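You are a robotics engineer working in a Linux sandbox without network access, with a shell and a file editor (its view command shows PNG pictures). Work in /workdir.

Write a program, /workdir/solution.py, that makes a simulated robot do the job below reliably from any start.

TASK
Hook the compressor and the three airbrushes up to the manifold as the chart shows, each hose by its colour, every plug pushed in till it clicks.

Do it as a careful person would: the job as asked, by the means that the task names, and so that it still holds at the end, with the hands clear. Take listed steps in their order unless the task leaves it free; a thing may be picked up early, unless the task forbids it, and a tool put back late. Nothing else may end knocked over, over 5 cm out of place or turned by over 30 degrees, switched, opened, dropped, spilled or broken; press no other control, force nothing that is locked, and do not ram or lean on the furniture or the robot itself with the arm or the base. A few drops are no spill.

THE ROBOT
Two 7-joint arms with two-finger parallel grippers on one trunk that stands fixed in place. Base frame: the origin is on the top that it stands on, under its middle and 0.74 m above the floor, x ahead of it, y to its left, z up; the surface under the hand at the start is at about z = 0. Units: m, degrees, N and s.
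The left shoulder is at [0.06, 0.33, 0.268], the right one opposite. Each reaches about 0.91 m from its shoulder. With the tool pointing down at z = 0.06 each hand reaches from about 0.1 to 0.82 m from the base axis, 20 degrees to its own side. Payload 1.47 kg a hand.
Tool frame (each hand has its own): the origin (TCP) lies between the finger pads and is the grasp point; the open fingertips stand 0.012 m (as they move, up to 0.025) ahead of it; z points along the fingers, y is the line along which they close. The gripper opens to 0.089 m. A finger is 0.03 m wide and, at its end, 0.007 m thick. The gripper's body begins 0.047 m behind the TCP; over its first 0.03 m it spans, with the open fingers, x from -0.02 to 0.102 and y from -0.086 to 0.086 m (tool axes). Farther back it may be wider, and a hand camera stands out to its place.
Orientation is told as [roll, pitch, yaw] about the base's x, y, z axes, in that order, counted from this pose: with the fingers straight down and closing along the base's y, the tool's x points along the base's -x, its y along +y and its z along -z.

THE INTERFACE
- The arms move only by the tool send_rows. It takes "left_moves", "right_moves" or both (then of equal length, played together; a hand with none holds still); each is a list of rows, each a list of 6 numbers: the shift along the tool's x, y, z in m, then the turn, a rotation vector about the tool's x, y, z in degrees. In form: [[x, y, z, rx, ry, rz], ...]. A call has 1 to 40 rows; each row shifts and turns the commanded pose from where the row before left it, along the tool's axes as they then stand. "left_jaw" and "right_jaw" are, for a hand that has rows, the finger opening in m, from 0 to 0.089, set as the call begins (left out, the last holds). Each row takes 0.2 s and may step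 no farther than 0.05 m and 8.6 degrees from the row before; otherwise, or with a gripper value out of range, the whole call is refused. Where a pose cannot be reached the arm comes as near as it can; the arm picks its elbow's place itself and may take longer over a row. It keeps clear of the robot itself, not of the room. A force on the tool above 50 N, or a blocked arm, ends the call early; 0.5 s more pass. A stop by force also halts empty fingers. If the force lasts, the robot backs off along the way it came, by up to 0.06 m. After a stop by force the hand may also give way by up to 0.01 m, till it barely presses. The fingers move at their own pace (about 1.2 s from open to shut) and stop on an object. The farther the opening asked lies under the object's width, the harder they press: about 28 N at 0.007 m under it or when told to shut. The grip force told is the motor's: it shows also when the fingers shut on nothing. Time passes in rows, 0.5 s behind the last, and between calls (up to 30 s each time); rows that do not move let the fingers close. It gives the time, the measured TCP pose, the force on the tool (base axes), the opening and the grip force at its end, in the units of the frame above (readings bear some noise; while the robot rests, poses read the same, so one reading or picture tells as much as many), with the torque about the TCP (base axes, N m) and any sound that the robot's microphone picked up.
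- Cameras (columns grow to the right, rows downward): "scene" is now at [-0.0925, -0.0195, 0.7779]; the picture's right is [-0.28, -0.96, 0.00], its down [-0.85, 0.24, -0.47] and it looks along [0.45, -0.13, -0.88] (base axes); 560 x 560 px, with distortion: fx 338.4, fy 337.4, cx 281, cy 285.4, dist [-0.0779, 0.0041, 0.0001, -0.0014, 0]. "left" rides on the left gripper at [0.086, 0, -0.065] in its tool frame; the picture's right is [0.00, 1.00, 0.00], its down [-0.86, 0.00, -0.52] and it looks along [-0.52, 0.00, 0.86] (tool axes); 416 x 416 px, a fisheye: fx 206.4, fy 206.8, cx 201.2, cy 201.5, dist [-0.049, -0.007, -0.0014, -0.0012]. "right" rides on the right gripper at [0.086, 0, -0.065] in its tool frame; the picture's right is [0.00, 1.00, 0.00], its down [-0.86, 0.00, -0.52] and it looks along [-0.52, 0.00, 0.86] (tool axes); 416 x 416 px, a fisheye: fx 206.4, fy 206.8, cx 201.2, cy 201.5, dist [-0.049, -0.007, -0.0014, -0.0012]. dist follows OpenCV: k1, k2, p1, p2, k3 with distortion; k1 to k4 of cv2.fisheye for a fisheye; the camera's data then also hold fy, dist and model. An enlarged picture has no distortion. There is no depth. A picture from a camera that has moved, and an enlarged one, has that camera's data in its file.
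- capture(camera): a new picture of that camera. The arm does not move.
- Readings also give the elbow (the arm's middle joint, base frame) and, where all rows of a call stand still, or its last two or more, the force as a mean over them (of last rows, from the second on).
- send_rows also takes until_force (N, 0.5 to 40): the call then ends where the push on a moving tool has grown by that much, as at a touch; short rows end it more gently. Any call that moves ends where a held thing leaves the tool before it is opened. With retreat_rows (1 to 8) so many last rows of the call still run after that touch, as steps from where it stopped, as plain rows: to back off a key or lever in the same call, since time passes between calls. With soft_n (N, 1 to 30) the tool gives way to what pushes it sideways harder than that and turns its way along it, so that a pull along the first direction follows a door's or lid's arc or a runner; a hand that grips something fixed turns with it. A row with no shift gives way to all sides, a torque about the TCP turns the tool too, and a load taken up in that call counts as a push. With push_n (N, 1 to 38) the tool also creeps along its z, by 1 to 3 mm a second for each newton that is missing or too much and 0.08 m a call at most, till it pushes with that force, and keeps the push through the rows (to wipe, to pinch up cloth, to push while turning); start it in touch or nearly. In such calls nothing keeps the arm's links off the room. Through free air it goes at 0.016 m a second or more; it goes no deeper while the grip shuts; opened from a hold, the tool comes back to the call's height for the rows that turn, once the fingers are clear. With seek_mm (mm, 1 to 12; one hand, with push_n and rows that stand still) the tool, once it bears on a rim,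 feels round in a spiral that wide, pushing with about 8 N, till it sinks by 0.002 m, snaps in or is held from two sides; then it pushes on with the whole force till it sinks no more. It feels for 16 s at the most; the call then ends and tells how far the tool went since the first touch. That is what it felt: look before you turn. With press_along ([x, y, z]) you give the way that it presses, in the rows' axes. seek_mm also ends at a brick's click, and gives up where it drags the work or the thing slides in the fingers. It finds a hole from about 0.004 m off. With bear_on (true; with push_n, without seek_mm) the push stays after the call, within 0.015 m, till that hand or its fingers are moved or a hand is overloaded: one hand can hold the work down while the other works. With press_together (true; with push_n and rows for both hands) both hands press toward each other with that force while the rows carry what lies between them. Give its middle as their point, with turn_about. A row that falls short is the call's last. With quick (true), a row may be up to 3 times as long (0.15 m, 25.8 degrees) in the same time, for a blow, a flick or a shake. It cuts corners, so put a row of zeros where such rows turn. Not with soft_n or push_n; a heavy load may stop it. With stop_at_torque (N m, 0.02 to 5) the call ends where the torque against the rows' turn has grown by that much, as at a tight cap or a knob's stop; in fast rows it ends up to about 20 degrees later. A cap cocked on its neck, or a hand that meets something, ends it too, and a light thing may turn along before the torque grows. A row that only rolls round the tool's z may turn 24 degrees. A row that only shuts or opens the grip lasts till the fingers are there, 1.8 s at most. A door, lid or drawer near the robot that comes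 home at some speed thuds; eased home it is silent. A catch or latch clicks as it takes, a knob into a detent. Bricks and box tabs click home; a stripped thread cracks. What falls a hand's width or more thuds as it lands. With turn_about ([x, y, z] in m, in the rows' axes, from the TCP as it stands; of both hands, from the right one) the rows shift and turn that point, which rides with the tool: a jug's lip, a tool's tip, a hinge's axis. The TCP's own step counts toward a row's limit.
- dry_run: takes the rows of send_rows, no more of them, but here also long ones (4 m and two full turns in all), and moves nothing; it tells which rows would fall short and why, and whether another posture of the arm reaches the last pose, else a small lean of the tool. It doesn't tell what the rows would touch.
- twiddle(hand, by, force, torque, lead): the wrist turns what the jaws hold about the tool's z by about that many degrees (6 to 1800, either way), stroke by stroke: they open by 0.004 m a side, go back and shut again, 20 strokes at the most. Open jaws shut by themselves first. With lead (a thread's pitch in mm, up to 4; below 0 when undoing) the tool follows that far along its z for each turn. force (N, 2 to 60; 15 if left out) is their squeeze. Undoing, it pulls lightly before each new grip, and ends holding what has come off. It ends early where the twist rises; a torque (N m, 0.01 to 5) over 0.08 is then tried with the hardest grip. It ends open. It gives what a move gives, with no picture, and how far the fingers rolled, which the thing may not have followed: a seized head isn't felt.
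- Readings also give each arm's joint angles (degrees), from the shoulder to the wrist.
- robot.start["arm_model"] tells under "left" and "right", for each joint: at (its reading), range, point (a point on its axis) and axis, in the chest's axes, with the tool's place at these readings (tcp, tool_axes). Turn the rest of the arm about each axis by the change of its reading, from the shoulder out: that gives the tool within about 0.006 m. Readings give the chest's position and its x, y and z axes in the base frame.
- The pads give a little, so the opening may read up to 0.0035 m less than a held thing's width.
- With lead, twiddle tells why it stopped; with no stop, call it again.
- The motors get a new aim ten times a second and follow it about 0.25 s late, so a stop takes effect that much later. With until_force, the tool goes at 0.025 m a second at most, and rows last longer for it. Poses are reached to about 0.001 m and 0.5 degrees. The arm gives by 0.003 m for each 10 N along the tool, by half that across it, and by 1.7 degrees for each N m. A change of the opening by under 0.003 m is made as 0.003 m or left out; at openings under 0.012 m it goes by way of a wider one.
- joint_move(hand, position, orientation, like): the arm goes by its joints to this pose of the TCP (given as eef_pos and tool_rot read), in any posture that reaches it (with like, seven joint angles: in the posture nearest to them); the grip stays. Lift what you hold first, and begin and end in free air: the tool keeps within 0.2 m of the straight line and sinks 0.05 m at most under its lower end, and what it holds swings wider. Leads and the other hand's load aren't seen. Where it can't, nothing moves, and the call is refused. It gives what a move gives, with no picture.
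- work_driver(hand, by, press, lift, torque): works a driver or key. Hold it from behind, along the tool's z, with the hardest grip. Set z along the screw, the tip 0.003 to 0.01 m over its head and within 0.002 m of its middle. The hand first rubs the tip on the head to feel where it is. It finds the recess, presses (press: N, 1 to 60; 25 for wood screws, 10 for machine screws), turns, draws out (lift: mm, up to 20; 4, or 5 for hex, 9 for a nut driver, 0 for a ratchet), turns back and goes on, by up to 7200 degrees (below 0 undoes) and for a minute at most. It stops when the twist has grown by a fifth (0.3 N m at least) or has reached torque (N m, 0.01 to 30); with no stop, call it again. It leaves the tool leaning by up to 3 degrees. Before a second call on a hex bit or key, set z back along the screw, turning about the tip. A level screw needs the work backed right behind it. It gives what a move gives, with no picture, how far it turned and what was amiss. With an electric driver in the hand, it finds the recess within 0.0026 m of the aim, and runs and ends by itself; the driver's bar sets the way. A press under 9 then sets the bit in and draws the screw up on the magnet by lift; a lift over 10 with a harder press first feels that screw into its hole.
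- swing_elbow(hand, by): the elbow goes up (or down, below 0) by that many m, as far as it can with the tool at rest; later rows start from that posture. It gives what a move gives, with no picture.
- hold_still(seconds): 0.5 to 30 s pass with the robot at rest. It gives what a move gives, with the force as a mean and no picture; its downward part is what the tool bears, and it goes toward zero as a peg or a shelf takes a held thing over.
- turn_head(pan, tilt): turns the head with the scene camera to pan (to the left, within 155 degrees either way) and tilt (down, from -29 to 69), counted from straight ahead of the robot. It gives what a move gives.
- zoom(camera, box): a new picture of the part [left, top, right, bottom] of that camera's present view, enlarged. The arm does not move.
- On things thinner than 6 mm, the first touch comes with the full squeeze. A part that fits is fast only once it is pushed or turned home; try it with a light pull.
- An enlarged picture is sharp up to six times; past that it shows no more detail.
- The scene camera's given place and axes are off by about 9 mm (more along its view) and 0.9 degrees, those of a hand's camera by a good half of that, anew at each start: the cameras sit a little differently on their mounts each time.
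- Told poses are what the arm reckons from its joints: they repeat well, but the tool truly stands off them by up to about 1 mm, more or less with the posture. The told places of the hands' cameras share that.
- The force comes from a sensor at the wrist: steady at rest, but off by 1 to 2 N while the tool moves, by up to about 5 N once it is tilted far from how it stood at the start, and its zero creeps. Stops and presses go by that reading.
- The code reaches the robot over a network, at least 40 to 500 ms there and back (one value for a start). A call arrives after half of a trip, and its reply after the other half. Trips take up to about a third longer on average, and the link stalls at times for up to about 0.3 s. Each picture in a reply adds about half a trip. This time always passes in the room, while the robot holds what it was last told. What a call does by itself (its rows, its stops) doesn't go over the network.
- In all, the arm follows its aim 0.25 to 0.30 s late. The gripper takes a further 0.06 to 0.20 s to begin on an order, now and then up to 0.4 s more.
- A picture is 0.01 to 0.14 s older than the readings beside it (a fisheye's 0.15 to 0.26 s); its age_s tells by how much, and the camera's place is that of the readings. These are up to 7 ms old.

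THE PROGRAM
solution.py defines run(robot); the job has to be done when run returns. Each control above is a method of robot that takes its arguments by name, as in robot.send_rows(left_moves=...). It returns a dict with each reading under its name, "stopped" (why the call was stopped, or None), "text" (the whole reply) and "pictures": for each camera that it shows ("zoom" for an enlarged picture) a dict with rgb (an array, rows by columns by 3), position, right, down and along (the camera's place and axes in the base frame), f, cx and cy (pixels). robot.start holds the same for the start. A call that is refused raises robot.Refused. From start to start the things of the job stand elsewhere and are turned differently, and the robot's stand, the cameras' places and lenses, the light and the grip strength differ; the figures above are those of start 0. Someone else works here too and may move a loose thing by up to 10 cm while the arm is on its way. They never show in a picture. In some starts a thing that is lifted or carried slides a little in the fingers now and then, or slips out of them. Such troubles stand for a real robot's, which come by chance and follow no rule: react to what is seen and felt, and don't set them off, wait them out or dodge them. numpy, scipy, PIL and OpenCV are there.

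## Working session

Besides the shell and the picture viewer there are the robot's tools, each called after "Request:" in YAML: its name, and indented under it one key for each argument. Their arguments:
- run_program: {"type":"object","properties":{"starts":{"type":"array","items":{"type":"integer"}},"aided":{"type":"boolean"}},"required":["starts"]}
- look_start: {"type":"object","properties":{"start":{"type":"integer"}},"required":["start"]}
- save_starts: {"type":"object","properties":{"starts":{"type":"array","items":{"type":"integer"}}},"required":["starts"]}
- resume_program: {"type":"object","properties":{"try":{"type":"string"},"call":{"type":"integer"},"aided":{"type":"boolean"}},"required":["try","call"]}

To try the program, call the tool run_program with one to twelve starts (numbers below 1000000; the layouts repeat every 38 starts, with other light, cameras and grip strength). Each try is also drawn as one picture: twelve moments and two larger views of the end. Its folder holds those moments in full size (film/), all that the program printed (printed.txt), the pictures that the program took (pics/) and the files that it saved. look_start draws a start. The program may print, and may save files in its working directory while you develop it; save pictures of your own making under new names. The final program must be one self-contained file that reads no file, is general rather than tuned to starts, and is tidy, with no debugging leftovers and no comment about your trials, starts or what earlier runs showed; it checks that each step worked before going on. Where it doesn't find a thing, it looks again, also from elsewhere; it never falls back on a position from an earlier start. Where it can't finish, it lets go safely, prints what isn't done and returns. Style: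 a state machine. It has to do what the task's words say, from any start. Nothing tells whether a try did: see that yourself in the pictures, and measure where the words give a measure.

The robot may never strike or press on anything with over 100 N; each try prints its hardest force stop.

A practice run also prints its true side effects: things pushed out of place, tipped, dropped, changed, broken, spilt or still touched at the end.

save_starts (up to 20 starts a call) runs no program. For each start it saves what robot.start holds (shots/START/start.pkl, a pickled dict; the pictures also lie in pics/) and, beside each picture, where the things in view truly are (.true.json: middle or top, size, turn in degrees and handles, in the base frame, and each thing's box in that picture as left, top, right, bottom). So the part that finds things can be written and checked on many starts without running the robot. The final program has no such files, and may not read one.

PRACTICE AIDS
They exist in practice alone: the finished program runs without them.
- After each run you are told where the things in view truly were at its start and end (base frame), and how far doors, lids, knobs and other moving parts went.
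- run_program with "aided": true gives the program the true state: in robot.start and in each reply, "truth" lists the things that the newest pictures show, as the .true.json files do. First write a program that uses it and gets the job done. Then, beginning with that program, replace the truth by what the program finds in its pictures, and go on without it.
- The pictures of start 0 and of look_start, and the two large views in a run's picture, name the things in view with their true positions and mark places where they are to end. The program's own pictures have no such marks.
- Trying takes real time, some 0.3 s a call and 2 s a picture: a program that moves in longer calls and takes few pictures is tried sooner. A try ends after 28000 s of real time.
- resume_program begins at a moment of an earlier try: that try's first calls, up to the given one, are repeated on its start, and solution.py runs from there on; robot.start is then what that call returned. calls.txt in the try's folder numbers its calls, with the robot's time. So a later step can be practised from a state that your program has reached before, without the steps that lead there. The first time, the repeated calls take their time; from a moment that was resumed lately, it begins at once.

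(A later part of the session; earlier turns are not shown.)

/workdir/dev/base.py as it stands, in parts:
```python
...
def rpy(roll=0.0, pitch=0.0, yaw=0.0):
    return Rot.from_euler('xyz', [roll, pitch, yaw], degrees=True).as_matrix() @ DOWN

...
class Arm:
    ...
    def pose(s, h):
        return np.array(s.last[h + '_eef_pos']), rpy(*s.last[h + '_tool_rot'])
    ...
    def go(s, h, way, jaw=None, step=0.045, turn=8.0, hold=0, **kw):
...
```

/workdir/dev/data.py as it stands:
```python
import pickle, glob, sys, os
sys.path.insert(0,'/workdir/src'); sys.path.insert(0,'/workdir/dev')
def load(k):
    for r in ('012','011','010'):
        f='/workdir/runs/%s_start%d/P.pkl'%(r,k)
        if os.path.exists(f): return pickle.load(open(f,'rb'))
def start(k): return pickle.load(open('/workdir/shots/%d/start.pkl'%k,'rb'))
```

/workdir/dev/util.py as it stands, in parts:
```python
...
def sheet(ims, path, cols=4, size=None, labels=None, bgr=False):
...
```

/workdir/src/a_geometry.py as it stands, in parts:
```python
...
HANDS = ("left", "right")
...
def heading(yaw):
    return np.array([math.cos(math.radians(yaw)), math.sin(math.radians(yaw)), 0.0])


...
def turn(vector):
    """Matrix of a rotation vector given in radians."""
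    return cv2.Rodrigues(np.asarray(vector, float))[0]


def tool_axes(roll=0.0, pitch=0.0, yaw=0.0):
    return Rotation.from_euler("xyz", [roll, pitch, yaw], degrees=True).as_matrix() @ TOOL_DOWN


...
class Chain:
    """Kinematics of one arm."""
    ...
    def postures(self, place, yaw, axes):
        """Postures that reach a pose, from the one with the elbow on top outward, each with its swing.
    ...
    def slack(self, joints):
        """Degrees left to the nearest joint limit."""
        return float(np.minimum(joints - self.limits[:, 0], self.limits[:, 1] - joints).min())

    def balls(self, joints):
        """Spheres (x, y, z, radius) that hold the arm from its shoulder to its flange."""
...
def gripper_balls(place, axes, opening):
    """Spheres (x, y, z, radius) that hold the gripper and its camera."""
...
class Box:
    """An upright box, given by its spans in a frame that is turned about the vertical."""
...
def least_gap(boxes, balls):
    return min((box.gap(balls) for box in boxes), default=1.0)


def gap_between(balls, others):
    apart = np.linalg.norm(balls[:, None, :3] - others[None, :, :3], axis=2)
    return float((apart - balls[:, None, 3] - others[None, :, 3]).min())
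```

View /workdir/v/inhand.png

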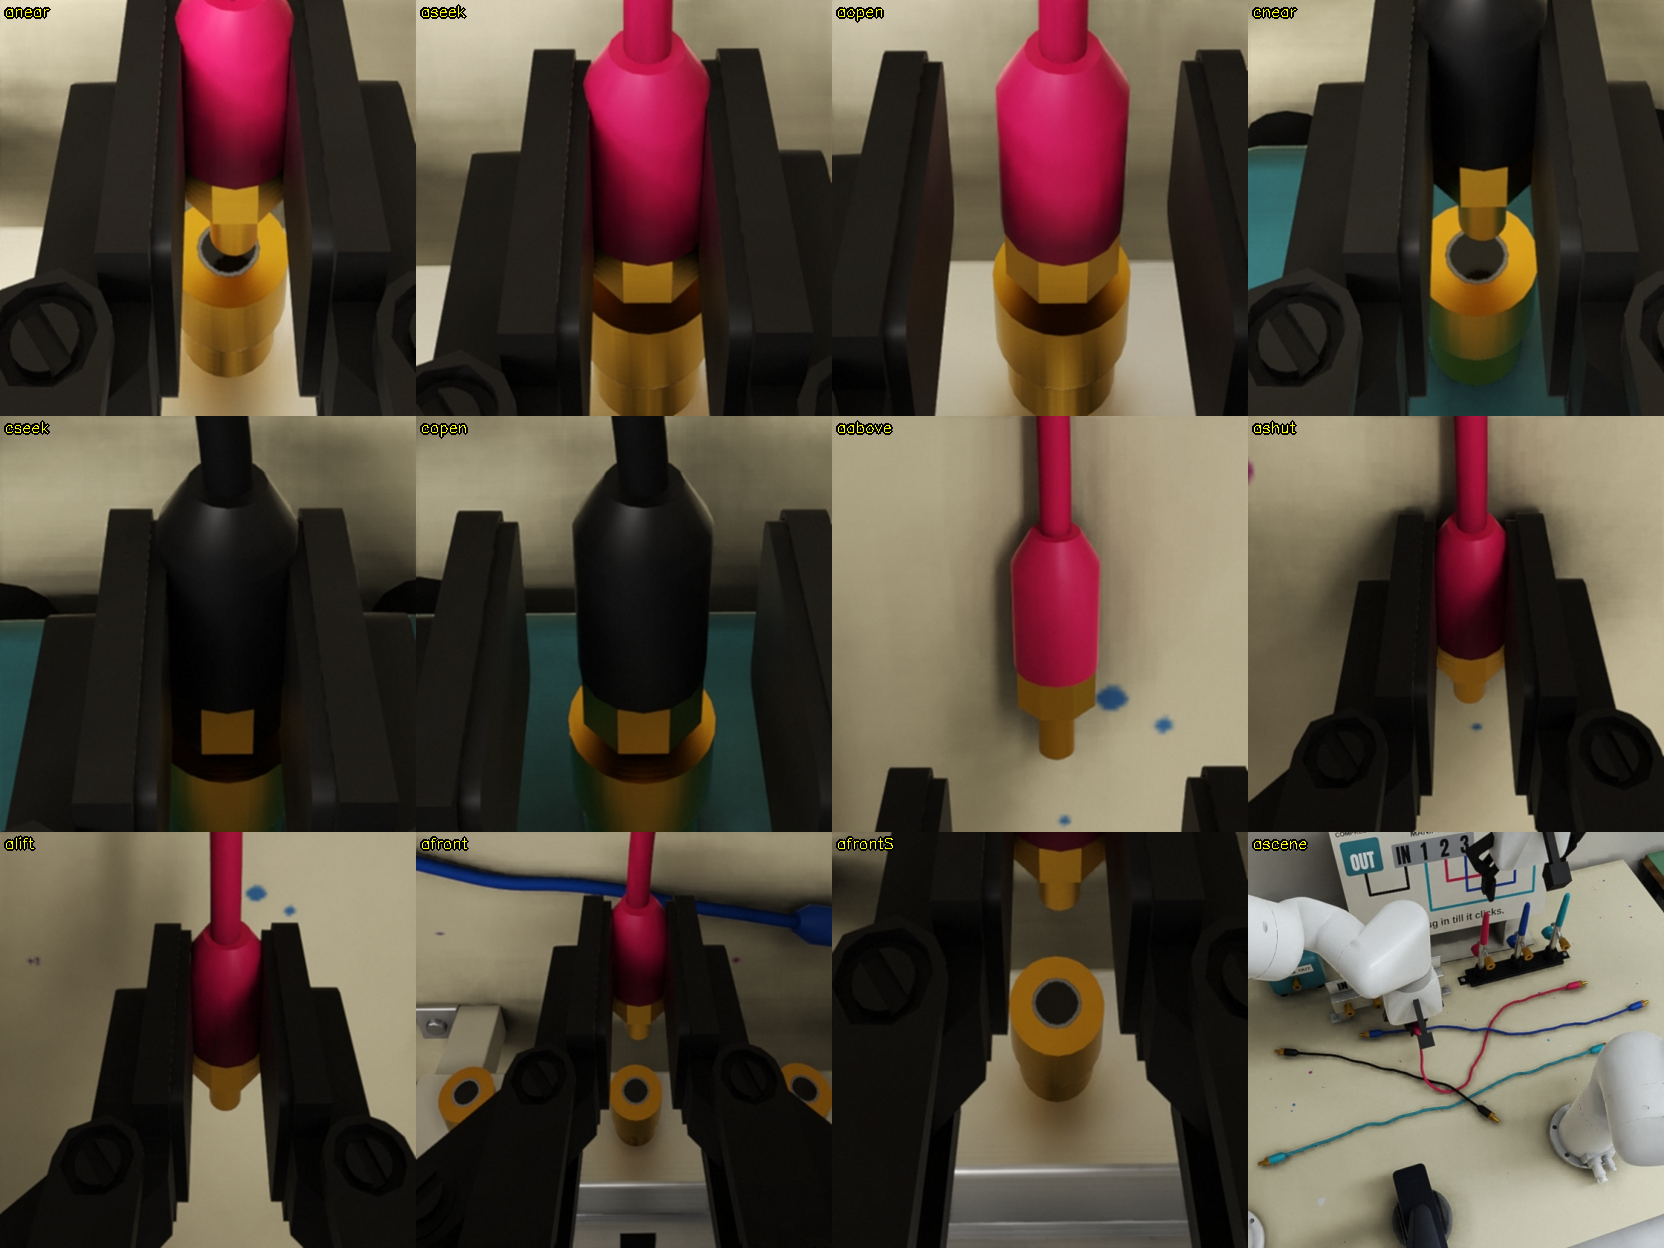

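```bash
cd /workdir && cat dev/base.py dev/explore6.py; sed -n 1,60p dev/explore5.py; cat runs/007_start0/calls.txt | head -60; python - <<'E'
import sys; sys.path.insert(0,'dev')
from data import *
P=load(3); print(P['sleft0']['truth']); print({k:v for k,v in P['sleft0'].items() if k not in('rgb','truth')})
E
```

```text
import math
import numpy as np
import cv2
from scipy.spatial.transform import Rotation as Rot

DOWN = np.diag([-1.0, 1.0, -1.0])

def rpy(roll=0.0, pitch=0.0, yaw=0.0):
    return Rot.from_euler('xyz', [roll, pitch, yaw], degrees=True).as_matrix() @ DOWN

def to_rpy(R):
    return Rot.from_matrix(R @ DOWN).as_euler('xyz', degrees=True)

class Arm:
    def __init__(s, robot):
        s.robot = robot
        s.last = robot.start
        s.cmd = {h: (np.array(robot.start[h + '_eef_pos']), rpy(*robot.start[h + '_tool_rot'])) for h in ('left', 'right')}
    def pose(s, h):
        return np.array(s.last[h + '_eef_pos']), rpy(*s.last[h + '_tool_rot'])
    def rows(s, h, way, step=0.045, turn=8.0):
        p, R = s.pose(h)
        out = []
        for q, S in way:
            q = np.array(q, float)
            rv = Rot.from_matrix(R.T @ S).as_rotvec(degrees=True)
            n = max(1, math.ceil(np.linalg.norm(q - p) / step), math.ceil(np.linalg.norm(rv) / turn))
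            d = (q - p) / n
            dR = Rot.from_rotvec(rv / n, degrees=True).as_matrix()
            for i in range(n):
                out.append([float(x) for x in list(R.T @ d) + list(rv / n)])
                R = R @ dR
            p = q
        return out
    def go(s, h, way, jaw=None, step=0.045, turn=8.0, hold=0, **kw):
        rows = s.rows(h, way, step, turn) + [[0.0] * 6] * hold
        for i in range(0, len(rows), 40):
            a = {h + '_moves': rows[i:i + 40]}
            if jaw is not None: a[h + '_jaw'] = jaw
            s.last = s.robot.send_rows(**a, **kw)
            if s.last['stopped']:
                print('STOP', s.last['stopped']); break
        return s.last

class Cam:
    def __init__(s, d):
        s.rgb = d.get('rgb'); s.p = np.array(d['position'], float)
        M = np.array([d['right'], d['down'], d['along']], float).T
        u, _, vt = np.linalg.svd(M); s.R = u @ vt
        s.f = d['f']; s.fy = d.get('fy', d['f']); s.cx = d['cx']; s.cy = d['cy']
        s.model = d.get('model'); s.dist = np.array(d['dist'], float) if d.get('dist') is not None else None
    def project(s, X):
        c = (np.asarray(X, float) - s.p) @ s.R
        if s.model == 'fisheye':
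            r = np.hypot(c[..., 0], c[..., 1]) + 1e-12; t = np.arctan2(r, c[..., 2]); k = s.dist; t2 = t * t
            g = t * (1 + t2 * (k[0] + t2 * (k[1] + t2 * (k[2] + t2 * k[3])))) / r
            x, y = c[..., 0] * g, c[..., 1] * g
        else:
            x, y = c[..., 0] / c[..., 2], c[..., 1] / c[..., 2]
            if s.model == 'radial':
                k1, k2, p1, p2, k3 = s.dist; r2 = x * x + y * y; g = 1 + r2 * (k1 + r2 * (k2 + r2 * k3))
                x, y = x * g + 2 * p1 * x * y + p2 * (r2 + 2 * x * x), y * g + p1 * (r2 + 2 * y * y) + 2 * p2 * x * y
        return np.stack([s.f * x + s.cx, s.fy * y + s.cy], -1)
    def ray(s, uv):
        uv = np.asarray(uv, float); sh = uv.shape[:-1]
        n = np.stack([(uv[..., 0] - s.cx) / s.f, (uv[..., 1] - s.cy) / s.fy], -1).reshape(-1, 1, 2)
        if s.model == 'fisheye': n = cv2.fisheye.undistortPoints(n, np.eye(3), s.dist)
        elif s.model == 'radial': n = cv2.undistortPoints(n, np.eye(3), s.dist)
        d = np.concatenate([n.reshape(-1, 2), np.ones((len(n), 1))], 1)
        d /= np.linalg.norm(d, axis=1, keepdims=True)
        return (d @ s.R.T).reshape(sh + (3,))
    def on_plane(s, uv, z=0.0):
        d = s.ray(uv)
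        return s.p + d * ((z - s.p[2]) / d[..., 2])[..., None]

CAMP = np.array([0.086, 0, -0.065]); CAMA = np.array([-0.5175, 0, 0.8557])
def brief(r, h):
    keep = []
    for l in r['text'].split('\n'):
        k = l.split(':')[0]
        if k.startswith(('left_', 'right_')):
            if k.startswith(h): keep.append(l.replace(h + '_', '').replace(' ', ''))
        elif not k.startswith(('chest', 'head pan', 'left joints allow', 'right joints allow', 'clock', 'stops so far', 'hardest')): keep.append(l)
    return ' | '.join(keep)
def aim(robot, h, X, half, A):
    p, R = A.pose(h)
    c = dict(A.robot.start['pictures'][h]); p0, R0 = np.array(robot.start[h + '_eef_pos']), rpy(*robot.start[h + '_tool_rot'])
    cam = Cam(c); cam.p = p + R @ R0.T @ (cam.p - p0); cam.R = R @ R0.T @ cam.R
    u, v = cam.project(np.array(X))
    z = robot.zoom(camera=h, box=[int(u - half), int(v - half), int(u + half), int(v + half)])
    return dict(z['pictures']['zoom'], pos=A.last[h + '_eef_pos'], rot=A.last[h + '_tool_rot'], truth=z.get('truth'), width=A.last[h + '_width'])
import pickle, time
def run(robot):
    h = 'left'
    def log(tag, r):
        extra = [l for l in r['text'].split('\n') if not l.startswith(('left_', 'right_', 'chest', 'head pan', 'clock', 'left joints', 'right joints', 'stops so', 'hardest'))]
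        print(tag, r['clock'], r[h + '_eef_pos'], r[h + '_tool_rot'], r.get(h + '_mean force', r[h + '_force']), r[h + '_torque'], str(extra)[:250])
    def tr():
        z = robot.zoom(camera=h, box=[160, 190, 240, 270])
        print([(x['centre'], x['yaw'], x['tilt']) for x in z['truth'] if 'pink hose' in x['name']])
    log('s', robot.start)
    for i in range(4):
        r = robot.send_rows(left_moves=[[-0.002, 0.001, -0.001, 0, 0, 0]]); log('push', r)
        if r['left_force'][0] < -41: break
    tr()
    for i in range(22):
        r = robot.send_rows(left_moves=[[0.006 if i < 4 else 0.002, -0.001 if i < 4 else 0, 0.001 if i < 4 else 0, 0, 0, 0]]); log('pull', r)
        if r['left_eef_pos'][0] < 0.392: break
    tr()
    for i in range(1):
        r = robot.send_rows(left_moves=[[-0.002, 0, 0, 0, 0, 0]] * 20, until_force=25); log('again', r)
        r = robot.send_rows(left_moves=[[0, 0, 0, 0, 0, 0]] * 2); log('rest', r)
    tr()
import pickle, time
def run(robot):
    A = Arm(robot); P = {}
    def go(h, way, tag, **kw):
        r = A.go(h, way, **kw); return r
    def log(tag, r, h):
        extra = [l for l in r['text'].split('\n') if not l.startswith(('left_', 'right_', 'chest', 'head', 'clock', 'left joints', 'right joints', 'stops so', 'hardest'))]
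        print(tag, r['clock'], r[h + '_eef_pos'], r[h + '_tool_rot'], r.get(h + '_mean force', r[h + '_force']), r[h + '_torque'], str(extra)[:150])
    def job(n, h, c, yaw, S):
        c = np.array(c); S = np.array(S)
        d = np.array([math.cos(math.radians(yaw)), math.sin(math.radians(yaw)), 0])
        R = rpy(0, 0, yaw); g = c - 0.005 * d
        go(h, [((g[0], g[1], 0.2), R), ((g[0], g[1], 0.04), R)], 'above', jaw=0.03)
        go(h, [((g[0], g[1], 0.026), R)], 'touch', step=0.007)
        go(h, [((g[0], g[1], 0.026), R)], 'shut', jaw=0.0, hold=2)
        go(h, [((g[0], g[1], 0.08), R)], 'lift')
        R = rpy()
        go(h, [(S + [-0.06, 0, 0.019], R), (S + [-0.036, 0, 0.019], R)], 'front', step=0.03)
        log('near', A.last, h)
        P[n + 'near'] = aim(robot, h, S + [-0.01, 0, 0], 40, A)
        t = [t for t in P[n + 'near']['truth'] if 'plug' in t['name'] and np.linalg.norm(np.array(t['centre']) - S) < 0.05]
        print([(x['centre'], x['yaw'], x['tilt']) for x in t])
        for i in range(30):
            r = robot.send_rows(**{h + '_moves': [[-0.001, 0, 0, 0, 0, 0]] * (3 if i < 2 else 1)}); A.last = r
            log(i, r, h)
            if r[h + '_force'][0] < -36 or r['stopped'] or 'click' in r['text']: break
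        P[n + 'seek'] = aim(robot, h, S + [-0.01, 0, 0], 40, A)
        print([(x['centre'], x['yaw'], x['tilt']) for x in P[n + 'seek']['truth'] if 'compr' in x['name'] or 'plug' in x['name'] and np.linalg.norm(np.array(x['centre']) - S) < 0.05], list(r.keys()))
        for i in range(6):
            r = robot.send_rows(**{h + '_moves': [[0.002, 0, 0, 0, 0, 0]]}); A.last = r
            log('pull', r, h)
            if r[h + '_force'][0] > 3: break
        p, R = A.pose(h)
        go(h, [(p, R)], 'open', jaw=0.03, hold=1)
        P[n + 'open'] = aim(robot, h, S + [-0.01, 0, 0], 40, A)
        go(h, [(p + [0, 0, 0.04], R), (p + [-0.05, 0, 0.15], R)], 'away')
        pickle.dump(P, open('P.pkl', 'wb'))
    job('a', 'left', (0.299, 0.171, 0.007), 97, (0.425, -0.085, 0.055))
    job('c', 'left', (0.404, 0.192, 0.007), 73, (0.526, 0.13, 0.055))
1 4.0 s send_rows
2 5.2 s send_rows
3 6.5 s send_rows
4 7.5 s send_rows
5 10.9 s send_rows
6 11.0 s zoom
7 12.2 s send_rows
8 13.5 s send_rows
9 14.3 s send_rows
10 15.1 s send_rows
11 15.9 s send_rows
12 16.8 s send_rows
13 17.6 s send_rows
14 18.4 s send_rows
15 19.3 s send_rows
16 20.2 s send_rows
17 21.0 s send_rows
18 21.9 s send_rows
19 22.7 s send_rows
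20 23.5 s send_rows
21 24.4 s send_rows
22 25.2 s send_rows
23 26.0 s send_rows
24 26.8 s send_rows
25 27.6 s send_rows
26 28.5 s send_rows
27 29.3 s send_rows
28 30.1 s send_rows
29 31.0 s send_rows
30 31.8 s send_rows
31 32.6 s send_rows
32 33.5 s send_rows
33 34.3 s send_rows
34 35.1 s send_rows
35 35.9 s send_rows
36 36.8 s send_rows
37 36.8 s zoom
38 37.7 s send_rows
39 38.5 s send_rows
40 39.3 s send_rows
41 40.1 s send_rows
42 41.0 s send_rows
43 41.8 s send_rows
44 44.1 s send_rows
45 44.1 s zoom
46 45.6 s send_rows
47 49.0 s send_rows
48 50.1 s send_rows
49 51.3 s send_rows
50 52.3 s send_rows
51 55.1 s send_rows
52 55.2 s zoom
53 56.5 s send_rows
54 57.7 s send_rows
55 58.5 s send_rows
56 59.3 s send_rows
57 60.2 s send_rows
58 61.0 s send_rows
59 61.8 s send_rows
60 62.6 s send_rows
[{'name': 'black airbrush hose', 'centre': [0.411, -0.04, 0.004], 'corners': [[0.394, -0.239, 0.007], [0.394, -0.239, 0.007], [0.428, 0.16, 0.007], [0.428, 0.16, 0.007]], 'top_z': 0.007}, {'name': 'black hose plug', 'centre': [0.43, 0.182, 0.007], 'size': [0.016, 0.016, 0.05], 'yaw': -5.0, 'tilt': 90, 'foot_top_z': [-0.003, 0.018]}, {'name': 'black hose plug', 'centre': [0.392, -0.262, 0.007], 'size': [0.016, 0.016, 0.05], 'yaw': -5.0, 'tilt': 90, 'foot_top_z': [-0.003, 0.018]}, {'name': 'pink airbrush hose', 'centre': [0.367, -0.11, 0.004], 'corners': [[0.361, 0.166, 0.007], [0.377, -0.384, 0.007], [0.377, -0.384, 0.007], [0.361, 0.166, 0.007]], 'top_z': 0.007}, {'name': 'pink hose plug', 'centre': [0.362, 0.189, 0.007], 'size': [0.016, 0.016, 0.05], 'yaw': -1.0, 'tilt': 90, 'foot_top_z': [-0.003, 0.018]}, {'name': 'pink hose plug', 'centre': [0.378, -0.407, 0.007], 'size': [0.016, 0.016, 0.05], 'yaw': 2.0, 'tilt': 90, 'foot_top_z': [-0.003, 0.018]}, {'name': 'blue airbrush hose',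 'centre': [0.334, -0.014, 0.004], 'corners': [[0.318, -0.288, 0.007], [0.318, -0.288, 0.007], [0.351, 0.261, 0.007], [0.351, 0.261, 0.007]], 'top_z': 0.007}, {'name': 'blue hose plug', 'centre': [0.352, 0.284, 0.007], 'size': [0.016, 0.016, 0.05], 'yaw': -5.0, 'tilt': 90, 'foot_top_z': [-0.003, 0.018]}, {'name': 'blue hose plug', 'centre': [0.317, -0.311, 0.007], 'size': [0.016, 0.016, 0.05], 'yaw': -3.0, 'tilt': 90, 'foot_top_z': [-0.003, 0.018]}, {'name': 'teal airbrush hose', 'centre': [0.275, -0.069, 0.003], 'corners': [[0.28, 0.251, 0.007], [0.271, -0.389, 0.007], [0.271, -0.389, 0.007], [0.28, 0.251, 0.007]], 'top_z': 0.007}, {'name': 'teal hose plug', 'centre': [0.281, 0.274, 0.007], 'size': [0.016, 0.016, 0.05], 'yaw': -1.0, 'tilt': 90, 'foot_top_z': [-0.003, 0.018]}, {'name': 'teal hose plug', 'centre': [0.27, -0.412, 0.007], 'size': [0.016, 0.016, 0.05], 'yaw': -1.0, 'tilt': 90, 'foot_top_z': [-0.003, 0.018]}, {'name': 'teal airbrush', 'centre': [0.518, -0.39, 0.103], 'size': [0.028, 0.086, 0.182], 'yaw': -90.0, 'tilt': 0, 'foot_top_z': [0.012, 0.194]}, {'name': 'blue airbrush', 'centre': [0.518, -0.305, 0.103], 'size': [0.028, 0.086, 0.182], 'yaw': -90.0, 'tilt': 0, 'foot_top_z': [0.012, 0.194]}, {'name': 'pink airbrush', 'centre': [0.518, -0.22, 0.103], 'size': [0.028, 0.086, 0.182], 'yaw': -90.0, 'tilt': 0, 'foot_top_z': [0.012, 0.194]}, {'name': 'hook-up chart', 'centre': [0.68, -0.125, 0.188], 'size': [0.42, 0.14, 0.376], 'yaw': -94.0, 'tilt': 0, 'foot_top_z': [0.0, 0.376]}]
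{'position': array([ 0.3896, -0.061 ,  0.2134]), 'right': array([-0.7067,  0.7075, -0.0015]), 'down': array([0.5307, 0.5314, 0.6603]), 'along': array([ 0.4679,  0.4659, -0.751 ]), 'f': 1186.9, 'cx': 209.0, 'cy': 300.9, 'age_s': 0.193, 'cam': 'left', 'pos': [0.458, 0.0078, 0.1657], 'rot': [0.1, -10.2, 44.9], 'width': 0.03, 'S': array([0.475, 0.025, 0.055])}
```

```bash
cd /workdir && cat > dev/explore7.py <<'E'
import pickle
def run(robot):
    A = Arm(robot); h = 'left'; R = rpy()
    p0 = np.array([0.392, -0.085, 0.0742]); P = {}
    for dy, dz in [(0,0),(1,0),(2,0),(3,0),(4,0),(-1,0),(-2,0),(-3,0),(-4,0),(0,1),(0,2),(0,3),(0,4),(0,-1),(0,-2),(0,-3),(0,-4)]:
        p = p0 + [0, dy / 1000, dz / 1000]
        A.go(h, [(p, R)], hold=1)
        a = A.last; f0 = np.array(a['left_force'])
        out = []
        for k in (0.008, 0.003, 0.003, 0.003):
            r = robot.send_rows(left_moves=[[-k / 2, 0, 0, 0, 0, 0]] * 2); A.last = r
            F = np.array(r['left_force']) - f0
            out.append('%s %s' % (np.round((np.array(r['left_eef_pos']) - [0.4, -0.085, 0.0742]) * 1000, 1).tolist(), F.round(0).astype(int).tolist()))
            if F[0] < -9: break
        print(dy, dz, np.round((np.array(a['left_eef_pos']) - [0.4, -0.085, 0.0742]) * 1000, 1).tolist(), ' | '.join(out).replace(', ', ','))
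        q, _ = A.pose(h); A.go(h, [((0.39, q[1], q[2]), R)], step=0.005)
E
cat dev/base.py dev/explore7.py > solution.py
```

```text
(no output)
```

Request:
resume_program:
  try: "007_start0"
  call: 6
  aided: true

```text
start 0: the program ran to its end; ended at 80 s after 66 calls; force stops 0; side effects: air pink hose a is still touched; picture: runs/013_start0/film.png
truly, at the start (base frame, m): black airbrush hose middle [0.306, -0.003, 0.006]; black hose plug middle [0.404, 0.192, 0.007], turned -17.0 degrees; black hose plug middle [0.151, -0.157, 0.008], turned -64.0 degrees; pink airbrush hose middle [0.333, -0.123, 0.004]; pink hose plug middle [0.299, 0.171, 0.007], turned 7.0 degrees; pink hose plug middle [0.369, -0.417, 0.007], turned 2.0 degrees; blue airbrush hose middle [0.327, -0.283, 0.005]; blue hose plug middle [0.395, 0.005, 0.007], turned -9.0 degrees; blue hose plug middle [0.291, -0.575, 0.007], turned 6.0 degrees; teal airbrush hose middle [0.202, -0.104, 0.003]; teal hose plug middle [0.185, 0.239, 0.007], turned 3.0 degrees; teal hose plug middle [0.219, -0.447, 0.007], turned 3.0 degrees; pink airbrush middle [0.468, -0.27, 0.103], turned -90.0 degrees; blue airbrush middle [0.468, -0.355, 0.103], turned -90.0 degrees; hook-up chart middle [0.608, -0.23, 0.188], turned -93.0 degrees; teal airbrush middle [0.468, -0.44, 0.103], turned -90.0 degrees
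truly, at the end (base frame, m): black airbrush hose middle [0.309, -0.012, 0.005]; black hose plug middle [0.405, 0.188, 0.007], turned -19.0 degrees; black hose plug middle [0.179, -0.192, 0.008], turned -53.0 degrees; pink airbrush hose middle [0.315, -0.224, 0.012]; pink hose plug middle [0.4, -0.085, 0.051], turned -89.0 degrees; pink hose plug middle [0.388, -0.47, 0.007], turned -1.0 degrees; blue airbrush hose middle [0.319, -0.281, 0.005]; blue hose plug middle [0.396, 0.005, 0.007], turned -15.0 degrees; blue hose plug middle [0.291, -0.575, 0.007], turned 6.0 degrees; teal airbrush hose middle [0.202, -0.104, 0.003]; teal hose plug middle [0.185, 0.239, 0.007], turned 3.0 degrees; teal hose plug middle [0.219, -0.447, 0.007], turned 3.0 degrees; pink airbrush middle [0.468, -0.27, 0.103], turned -90.0 degrees; hook-up chart middle [0.608, -0.23, 0.188], turned -93.0 degrees; blue airbrush middle [0.468, -0.355, 0.103], turned -90.0 degrees; bench compressor middle [0.621, 0.13, 0.061], turned -90.0 degrees
0 0 [-8.2, -0.3, -0.6] [-2.1,-0.1,-0.5] [-3,1,2] | [-1.1,-0.4,-0.6] [-7,3,4] | [-0.3,-0.4,-0.4] [-10,4,5]
1 0 [-7.5, 1.2, -0.4] [-2.0,0.0,-0.8] [-4,-1,0] | [-1.1,-0.1,-0.8] [-8,1,2] | [-0.3,0.0,-0.5] [-11,2,4]
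2 0 [-7.8, 2.3, 0.2] [-3.1,0.4,-0.4] [-5,-2,0] | [-1.5,0.2,-0.5] [-6,-3,-1] | [-0.4,0.0,-0.6] [-10,0,2]
3 0 [-6.8, 4.1, 0.7] [-4.7,3.2,-0.3] [-10,2,2]
4 0 [-6.8, 4.0, 0.9] [-4.7,3.5,0.0] [-10,2,3]
-1 0 [-7.0, -1.0, 0.2] [-1.9,-0.5,-0.6] [-4,1,1] | [-1.1,-0.5,-0.6] [-7,2,3] | [0.2,-0.8,-0.4] [-11,4,4]
-2 0 [-7.9, -2.9, 0.4] [-4.7,-3.1,-0.8] [-8,1,2] | [-4.7,-3.5,-1.3] [-13,2,3]
-3 0 [-4.8, -2.1, 0.6] [-4.8,-3.2,0.3] [-12,3,3]
-4 0 [-4.9, -3.1, 1.0] [-4.8,-4.3,0.0] [-11,2,3]
0 1 [-5.9, 0.7, 2.1] [-1.6,-0.4,-0.1] [-4,-2,-3] | [-0.8,-0.5,-0.5] [-7,-1,-1] | [0.0,-0.4,-0.3] [-11,0,0]
0 2 [-7.1, 1.1, 4.4] [-4.6,0.2,3.7] [-10,2,2]
0 3 [-7.0, 0.2, 3.8] [-4.7,-0.7,3.4] [-9,2,2] | [-4.6,-1.1,2.8] [-14,2,3]
0 4 [-4.9, 1.4, 4.5] [-4.7,0.1,4.2] [-11,2,2]
0 -1 [-5.0, 1.5, -0.2] [-1.6,-0.2,-0.5] [-6,0,0] | [-0.6,-0.6,-0.8] [-10,1,2]
0 -2 [-8.1, 0.4, -1.6] [-3.2,-0.7,-1.1] [-6,2,4] | [-3.2,-0.8,-1.0] [-12,4,7]
0 -3 [-8.3, 0.7, -3.2] [-4.6,-0.5,-4.3] [-7,1,2] | [-4.5,-0.5,-4.3] [-12,2,3]
0 -4 [-5.7, 0.4, -3.5] [-4.7,-0.7,-4.3] [-10,2,2]
```

```bash
cd /workdir && python - <<'E'
import sys; sys.path.insert(0,'dev')
from data import *; from a_geometry import *
np.set_printoptions(precision=3,suppress=True,linewidth=200)
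s=start(0); print(s['arm_model']['left']['range']); print(s['arm_model']['right']['range'])
ch={h:Chain(s['arm_model'][h],np.array(s['chest position'])) for h in HANDS}
for k in range(20):
    P=load(k); B=P['B']; C=P['C']; yaw=C['yaw']+90; S=np.array(C['centre'])-.095*heading(yaw); S[2]=.055
    wall=B[1]+.945
    out=[]
    for h,rolls in (('left',(0,15,30)),('right',(0,15,30))):
        for roll in rolls:
            R=turn(heading(yaw)*np.radians(roll))@tool_axes(0,0,yaw)
            best=None
            for d in (.02,):
                p=S-d*heading(yaw)-.019*R[:,2]
                for sw,q in ch[h].postures(p,yaw,R):
                    b=ch[h].balls(q); cl=wall-(b[:,1]+b[:,3]).max()
                    if ch[h].slack(q)>8 and (best is None or sw<best[0]): best=(sw,round(cl,2))
            out.append(str(best))
    print(k,S.round(2),'yaw %3d'%yaw,'wall %.2f'%wall,'L',out[:3],'R',out[3:])
E
```

```text
[[-175.0, 175.0], [-116.0, 118.0], [-175.0, 175.0], [-3.0, 181.0], [-175.0, 175.0], [-95.0, 178.0], [-175.0, 175.0]]
[[-175.0, 175.0], [-116.0, 118.0], [-175.0, 175.0], [-3.0, 181.0], [-175.0, 175.0], [-95.0, 178.0], [-175.0, 175.0]]
0 [0.53 0.13 0.06] yaw   0 wall 0.59 L ['(0.0, np.float64(0.14))', '(0.0, np.float64(0.14))', '(0.0, np.float64(0.14))'] R ['(0.0, np.float64(0.41))', '(0.0, np.float64(0.45))', '(20, np.float64(0.49))']
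1 [0.49 0.21 0.06] yaw   5 wall 0.64 L ['(0.0, np.float64(0.18))', '(0.0, np.float64(0.19))', '(0.0, np.float64(0.19))'] R ['(0.0, np.float64(0.38))', '(0.0, np.float64(0.42))', '(10, np.float64(0.46))']
2 [0.52 0.12 0.06] yaw   2 wall 0.54 L ['(0.0, np.float64(0.09))', '(0.0, np.float64(0.09))', '(0.0, np.float64(0.09))'] R ['(0.0, np.float64(0.37))', '(0.0, np.float64(0.42))', '(20, np.float64(0.46))']
3 [0.52 0.17 0.06] yaw  36 wall 0.64 L ['(0.0, np.float64(0.18))', '(0.0, np.float64(0.19))', '(0.0, np.float64(0.19))'] R ['(10, np.float64(0.43))', '(20, np.float64(0.46))', '(40, np.float64(0.5))']
4 [0.51 0.28 0.06] yaw  32 wall 0.69 L ['(0.0, np.float64(0.23))', '(0.0, np.float64(0.23))', '(0.0, np.float64(0.23))'] R ['None', '(10, np.float64(0.41))', '(20, np.float64(0.44))']
5 [0.46 0.29 0.06] yaw -26 wall 0.69 L ['(40, np.float64(0.05))', '(10, np.float64(0.18))', '(0.0, np.float64(0.23))'] R ['None', '(0.0, np.float64(0.38))', '(0.0, np.float64(0.42))']
6 [0.53 0.15 0.06] yaw  10 wall 0.59 L ['(0.0, np.float64(0.14))', '(0.0, np.float64(0.14))', '(0.0, np.float64(0.14))'] R ['(0.0, np.float64(0.39))', '(0.0, np.float64(0.43))', '(20, np.float64(0.47))']
7 [0.57 0.21 0.06] yaw  35 wall 0.64 L ['(0.0, np.float64(0.18))', '(0.0, np.float64(0.18))', '(0.0, np.float64(0.19))'] R ['(10, np.float64(0.4))', '(20, np.float64(0.43))', '(30, np.float64(0.47))']
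8 [0.52 0.24 0.06] yaw -29 wall 0.64 L ['(40, np.float64(0.02))', '(10, np.float64(0.15))', '(0.0, np.float64(0.19))'] R ['None', '(0.0, np.float64(0.38))', '(0.0, np.float64(0.42))']
9 [0.52 0.17 0.06] yaw  14 wall 0.64 L ['(0.0, np.float64(0.18))', '(0.0, np.float64(0.19))', '(0.0, np.float64(0.19))'] R ['(0.0, np.float64(0.43))', '(0.0, np.float64(0.47))', '(20, np.float64(0.51))']
10 [0.5  0.23 0.06] yaw  10 wall 0.64 L ['(0.0, np.float64(0.18))', '(0.0, np.float64(0.18))', '(0.0, np.float64(0.19))'] R ['(0.0, np.float64(0.36))', '(0.0, np.float64(0.4))', '(10, np.float64(0.44))']
11 [0.53 0.14 0.06] yaw  20 wall 0.59 L ['(0.0, np.float64(0.14))', '(0.0, np.float64(0.14))', '(0.0, np.float64(0.14))'] R ['(0.0, np.float64(0.4))', '(10, np.float64(0.44))', '(30, np.float64(0.48))']
12 [0.44 0.22 0.06] yaw  35 wall 0.69 L ['(0.0, np.float64(0.23))', '(0.0, np.float64(0.24))', '(0.0, np.float64(0.24))'] R ['(0.0, np.float64(0.43))', '(10, np.float64(0.47))', '(30, np.float64(0.5))']
13 [0.54 0.15 0.06] yaw  18 wall 0.64 L ['(0.0, np.float64(0.19))', '(0.0, np.float64(0.19))', '(0.0, np.float64(0.19))'] R ['(0.0, np.float64(0.45))', '(10, np.float64(0.49))', '(30, np.float64(0.53))']
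14 [0.49 0.22 0.06] yaw -13 wall 0.64 L ['(20, np.float64(0.11))', '(0.0, np.float64(0.18))', '(0.0, np.float64(0.19))'] R ['(0.0, np.float64(0.36))', '(0.0, np.float64(0.41))', '(0.0, np.float64(0.45))']
15 [0.55 0.2  0.06] yaw  29 wall 0.64 L ['(0.0, np.float64(0.18))', '(0.0, np.float64(0.18))', '(0.0, np.float64(0.19))'] R ['(0.0, np.float64(0.39))', '(10, np.float64(0.43))', '(30, np.float64(0.47))']
16 [0.45 0.24 0.06] yaw   1 wall 0.64 L ['(0.0, np.float64(0.18))', '(0.0, np.float64(0.18))', '(0.0, np.float64(0.19))'] R ['(0.0, np.float64(0.35))', '(0.0, np.float64(0.4))', '(0.0, np.float64(0.44))']
17 [0.51 0.26 0.06] yaw  -4 wall 0.69 L ['(10, np.float64(0.2))', '(0.0, np.float64(0.23))', '(0.0, np.float64(0.24))'] R ['None', '(0.0, np.float64(0.42))', '(0.0, np.float64(0.47))']
18 [0.51 0.12 0.06] yaw -26 wall 0.54 L ['(20, np.float64(0.05))', '(0.0, np.float64(0.09))', '(0.0, np.float64(0.09))'] R ['(0.0, np.float64(0.36))', '(0.0, np.float64(0.4))', '(0.0, np.float64(0.43))']
19 [0.51 0.17 0.06] yaw  34 wall 0.64 L ['(0.0, np.float64(0.19))', '(0.0, np.float64(0.19))', '(0.0, np.float64(0.19))'] R ['(0.0, np.float64(0.43))', '(20, np.float64(0.47))', '(40, np.float64(0.5))']
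```

```bash
cd /workdir && python - <<'E'
import sys; sys.path.insert(0,'dev')
from data import *; from util import *; from a_geometry import *
ims=[]
for k in (0,3,5,8,9,12,16,18):
    P=load(k); ims.append(P['comp']['rgb'])
for k in (0,3,9,12):
    ims.append(load(k)['scomp']['rgb'])
sheet(ims,'v/comp.png',cols=4,size=440)
E
```

```text
(no output)
```

View /workdir/v/comp.png

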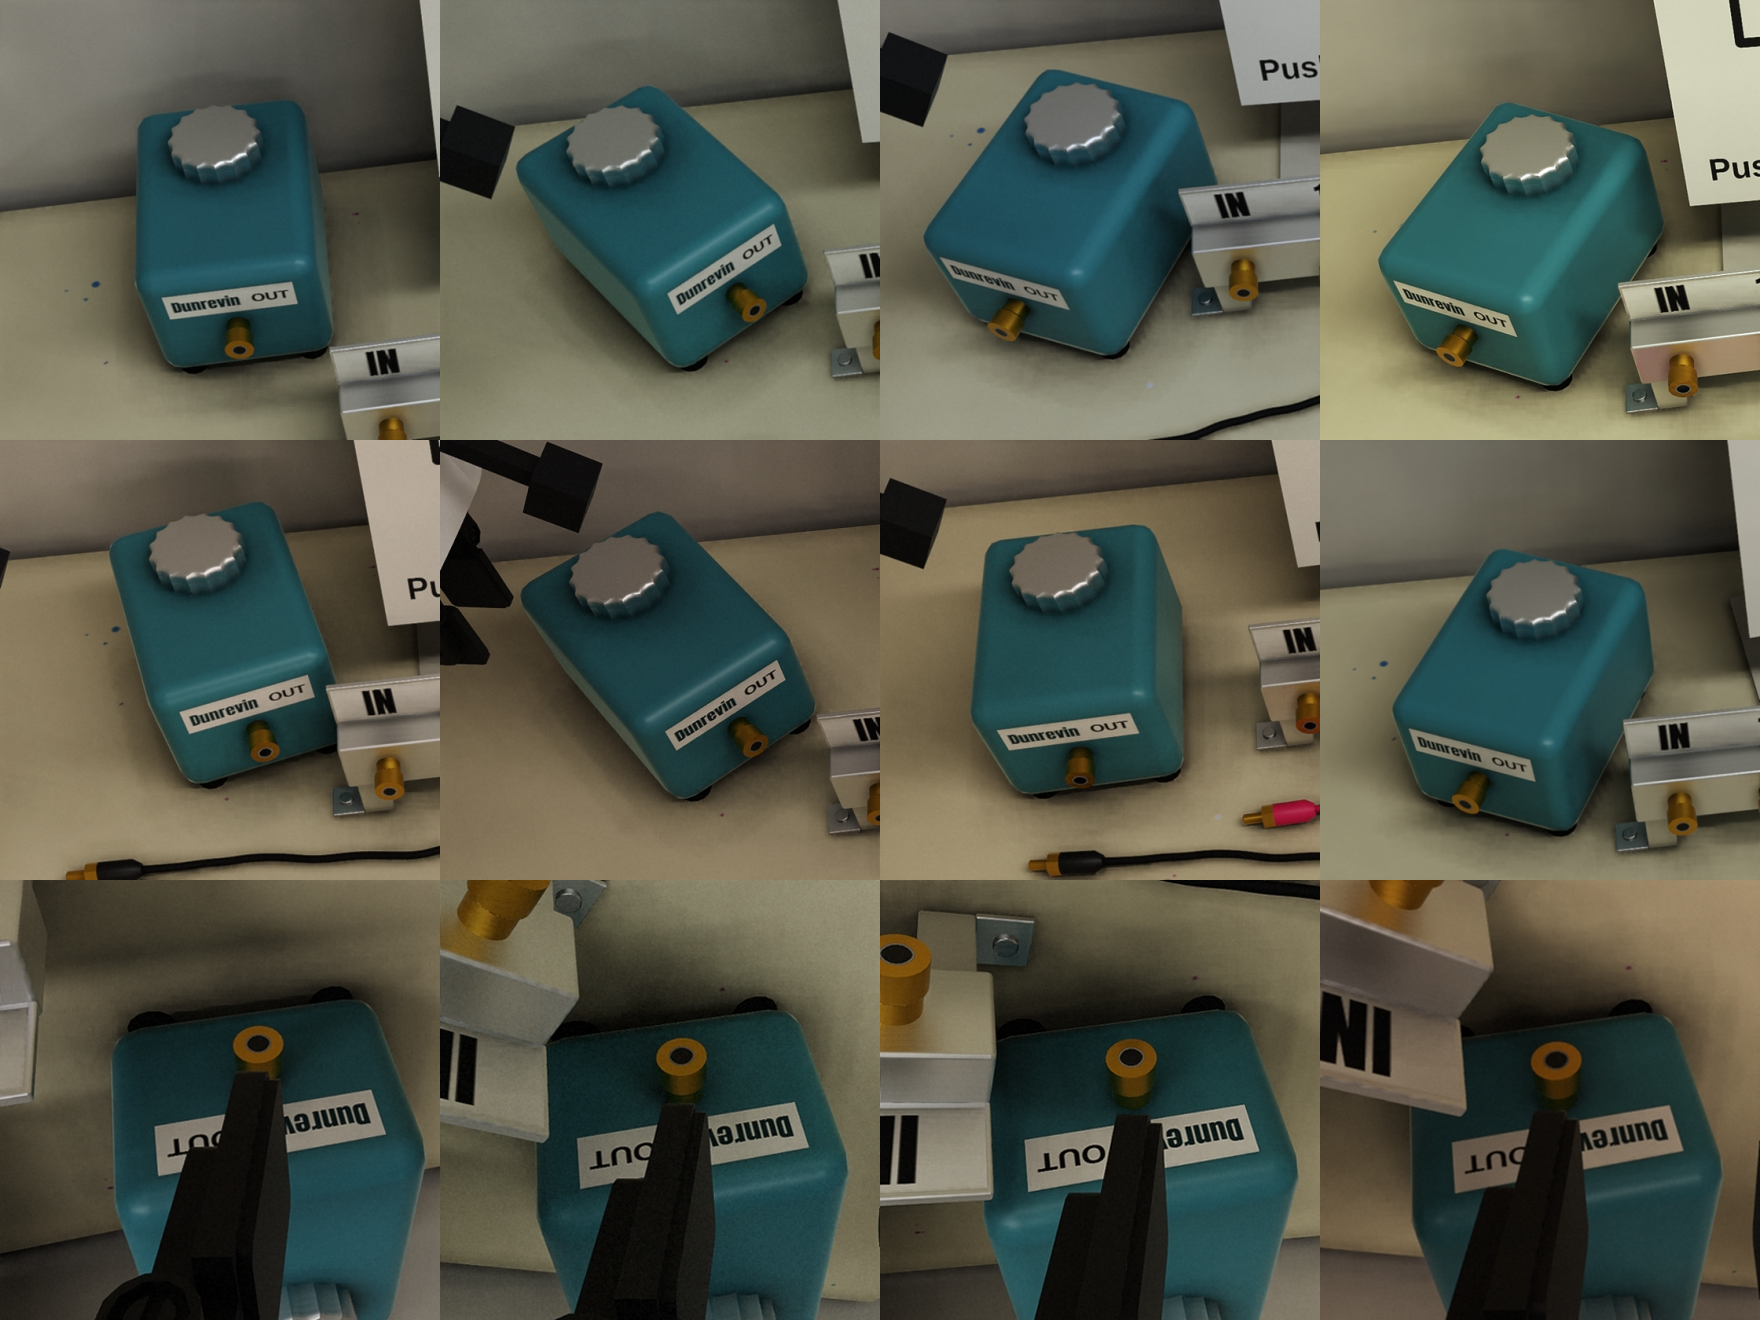

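```bash
cd /workdir && cat > dev/hold_search.py <<'E'
import sys; sys.path.insert(0,'dev')
from data import *; from a_geometry import *
import itertools
np.set_printoptions(precision=3,suppress=True,linewidth=200)
s=start(0)
ch={h:Chain(s['arm_model'][h],np.array(s['chest position'])) for h in HANDS}
for k in range(20):
    P=load(k); B=P['B']; C=P['C']; yaw=C['yaw']+90; S=np.array(C['centre'])-.095*heading(yaw); S[2]=.055
    chart=[t for t in P['chart']['truth']+P['scene']['truth'] if 'chart' in t['name']][0]
    wall=B[1]+.945
    boxes=[Box(chart['centre'],chart['yaw']+90,(-.07,.07),(-.21,.21),(0,.376)),Box((0,wall),0,(-1,2),(0,1),(0,2)),Box((B[0]+.3,0),0,(0,1),(-2,2),(0,2)),
           Box((B[0]-.043,B[1]+.3),0,(0,.07),(-.125,.125),(0,.11)),Box(S,yaw,(.11,.18),(-.035,.035),(0,.125))]
    res=[]
    for roll in (-30,-15,0,15):
        R=turn(heading(yaw)*np.radians(roll))@tool_axes(0,0,yaw)
        p=S-.017*heading(yaw)-.019*R[:,2]
        c=[(sw,q) for sw,q in ch['left'].postures(p,yaw,R) if ch['left'].slack(q)>8 and least_gap(boxes,ch['left'].balls(q))>.015]
        if not c: continue
        sw,q=min(c,key=lambda t:t[0]); Lb=np.r_[ch['left'].balls(q),gripper_balls(p,R,.03)]
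        best=None
        for al,ac in ((.06,-.035),(.085,-.035)):
          X=S+al*heading(yaw)+ac*heading(yaw+90); X[2]=.105
          for lean in (15,30,45):
            for az in (0,30,60,90):
              for spin in (-60,-30,0,30):
                Rr=turn(heading(az-90)*np.radians(lean))@tool_axes(0,0,az+spin)
                pr=X-.025*Rr[:,2]
                gb=gripper_balls(pr,Rr,0); g=min(gap_between(gb,Lb),least_gap(boxes,gb))
                if best and g<best[0]: continue
                for sw2,q2 in ch['right'].postures(pr,az+spin,Rr):
                    if ch['right'].slack(q2)<8: continue
                    b=ch['right'].balls(q2); g2=min(g,gap_between(b,Lb),least_gap(boxes,b))
                    if not best or g2>best[0]: best=(round(g2,3),roll,sw,al,lean,az,spin,sw2)
        res.append(best)
    print(k,'yaw %3d'%yaw,res,flush=True)
E
time python dev/hold_search.py
```

```text
Traceback (most recent call last):
  File "/workdir/dev/hold_search.py", line 9, in <module>
    chart=[t for t in P['chart']['truth']+P['scene']['truth'] if 'chart' in t['name']][0]
          ~~~~~~~~~~~~~~~~~~~~~~~~~~~~~~~~~~~~~~~~~~~~~~~~~~~~~~~~~~~~~~~~~~~~~~~~~~~~^^^
IndexError: list index out of range

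real	0m0.414s
user	0m0.582s
sys	0m0.032s
```

```bash
cd /workdir && cat >> dev/data.py <<'E'
def truth_of(P,name):
    for v in P.values():
        if isinstance(v,dict) and v.get('truth'):
            for t in v['truth']:
                if t['name']==name: return t
E
sed -i "s/chart=\[t for t in.*/chart=truth_of(P,'hook-up chart') or dict(centre=B+(.16,.2,0),yaw=-90)/" dev/hold_search.py; time python dev/hold_search.py | sed 's/np.float64//g'
```

```text
0 yaw   0 [(0.004, -15, 20, 0.06, 15, 30, -30, 20), (-0.017, 0, 0.0, 0.06, 15, 60, -60, 10), (-0.025, 15, 0.0, 0.06, 45, 60, -60, 60)]
1 yaw   5 [(0.019, -15, 20, 0.06, 30, 60, -60, 0.0), (0.011, 0, 0.0, 0.06, 30, 90, -60, 40), (-0.001, 15, 0.0, 0.06, 45, 90, -60, 60)]
2 yaw   2 [(0.02, -15, 20, 0.06, 30, 60, -60, 20), (0.002, 0, 0.0, 0.06, 45, 60, -60, 60), (-0.02, 15, 0.0, 0.085, 45, 60, -60, 60)]
3 yaw  36 [(0.02, -30, 30, 0.06, 15, 60, -30, 10), (-0.001, -15, 0.0, 0.06, 45, 60, -60, 40), (-0.021, 0, 0.0, 0.06, 30, 90, -60, 30), (-0.032, 15, 0.0, 0.06, 45, 90, -60, 60)]
4 yaw  32 [(0.02, -30, 40, 0.06, 30, 60, -30, 30), (0.001, -15, 10, 0.06, 45, 60, -60, 10), (-0.004, 0, 0.0, 0.06, 30, 90, -60, 20), (-0.027, 15, 0.0, 0.06, 45, 90, -60, 40)]
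5 yaw -26 [(0.024, 0, 40, 0.06, 30, 90, -60, 30), (0.011, 15, 10, 0.06, 45, 90, -60, 60)]
6 yaw  10 [(0.031, -30, 40, 0.06, 30, 60, -60, 0.0), (0.013, -15, 10, 0.06, 30, 60, -60, 0.0), (-0.001, 0, 0.0, 0.085, 15, 60, -30, 20), (-0.026, 15, 0.0, 0.06, 30, 90, -60, 50)]
7 yaw  35 [(-0.002, -30, 30, 0.06, 30, 30, 0, 0.0), (-0.016, -15, 0.0, 0.06, 45, 60, -60, 30), (-0.025, 0, 0.0, 0.06, 45, 60, -60, 60)]
8 yaw -29 [(0.013, 0, 40, 0.06, 30, 60, -60, 0.0), (0.009, 15, 10, 0.085, 45, 60, -60, 60)]
9 yaw  14 [(0.011, -30, 40, 0.06, 30, 30, -30, 30), (0.001, -15, 10, 0.085, 15, 30, 0, 0.0), (-0.006, 0, 0.0, 0.06, 45, 60, -60, 60)]
10 yaw  10 [(0.015, -15, 20, 0.06, 45, 60, -60, 60), (-0.001, 0, 0.0, 0.085, 15, 60, -30, 10), (-0.026, 15, 0.0, 0.06, 30, 90, -60, 30)]
11 yaw  20 [(0.012, -30, 40, 0.06, 45, 60, -60, 50), (0.01, -15, 0.0, 0.06, 45, 60, -60, 50), (-0.01, 0, 0.0, 0.06, 45, 60, -60, 60), (-0.035, 15, 0.0, 0.085, 45, 60, -60, 60)]
12 yaw  35 [(0.017, -30, 40, 0.085, 15, 0, -60, 10), (-0.0, -15, 0.0, 0.06, 45, 60, -60, 40), (-0.023, 0, 0.0, 0.085, 30, 60, -30, 10), (-0.035, 15, 0.0, 0.085, 45, 0, 30, 50)]
13 yaw  18 [(0.014, -30, 40, 0.06, 15, 30, 0, 0.0), (0.008, -15, 0.0, 0.06, 45, 60, -60, 60), (-0.008, 0, 0.0, 0.06, 45, 60, -60, 50), (-0.032, 15, 0.0, 0.085, 45, 60, -60, 40)]
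14 yaw -13 [(0.026, -15, 40, 0.06, 30, 60, -60, 0.0), (0.018, 0, 20, 0.06, 30, 90, -60, 50), (0.009, 15, 0.0, 0.085, 30, 90, -60, 50)]
15 yaw  29 [(0.021, -30, 40, 0.06, 15, 60, -30, 10), (0.004, -15, 0.0, 0.06, 15, 60, -30, 20), (-0.017, 0, 0.0, 0.085, 45, 60, -30, 50), (-0.034, 15, 0.0, 0.06, 30, 90, -60, 30)]
16 yaw   1 [(0.021, -15, 30, 0.06, 30, 60, -60, 0.0), (0.014, 0, 0.0, 0.06, 45, 90, -60, 60), (0.002, 15, 0.0, 0.06, 45, 90, -60, 60)]
17 yaw  -4 [(0.014, -15, 40, 0.06, 15, 60, -60, 20), (-0.0, 0, 10, 0.06, 45, 60, -60, 30), (-0.019, 15, 0.0, 0.06, 45, 60, -60, 30)]
18 yaw -26 [(0.012, 0, 20, 0.085, 30, 60, -30, 60), (0.009, 15, 0.0, 0.085, 30, 60, -60, 20)]
19 yaw  34 [(0.018, -30, 30, 0.06, 15, 60, -30, 10), (0.0, -15, 0.0, 0.085, 30, 60, 0, 50), (-0.022, 0, 0.0, 0.06, 15, 90, -60, 20), (-0.029, 15, 0.0, 0.06, 45, 90, -60, 60)]
real	0m18.080s
user	0m18.156s
sys	0m0.090s
```

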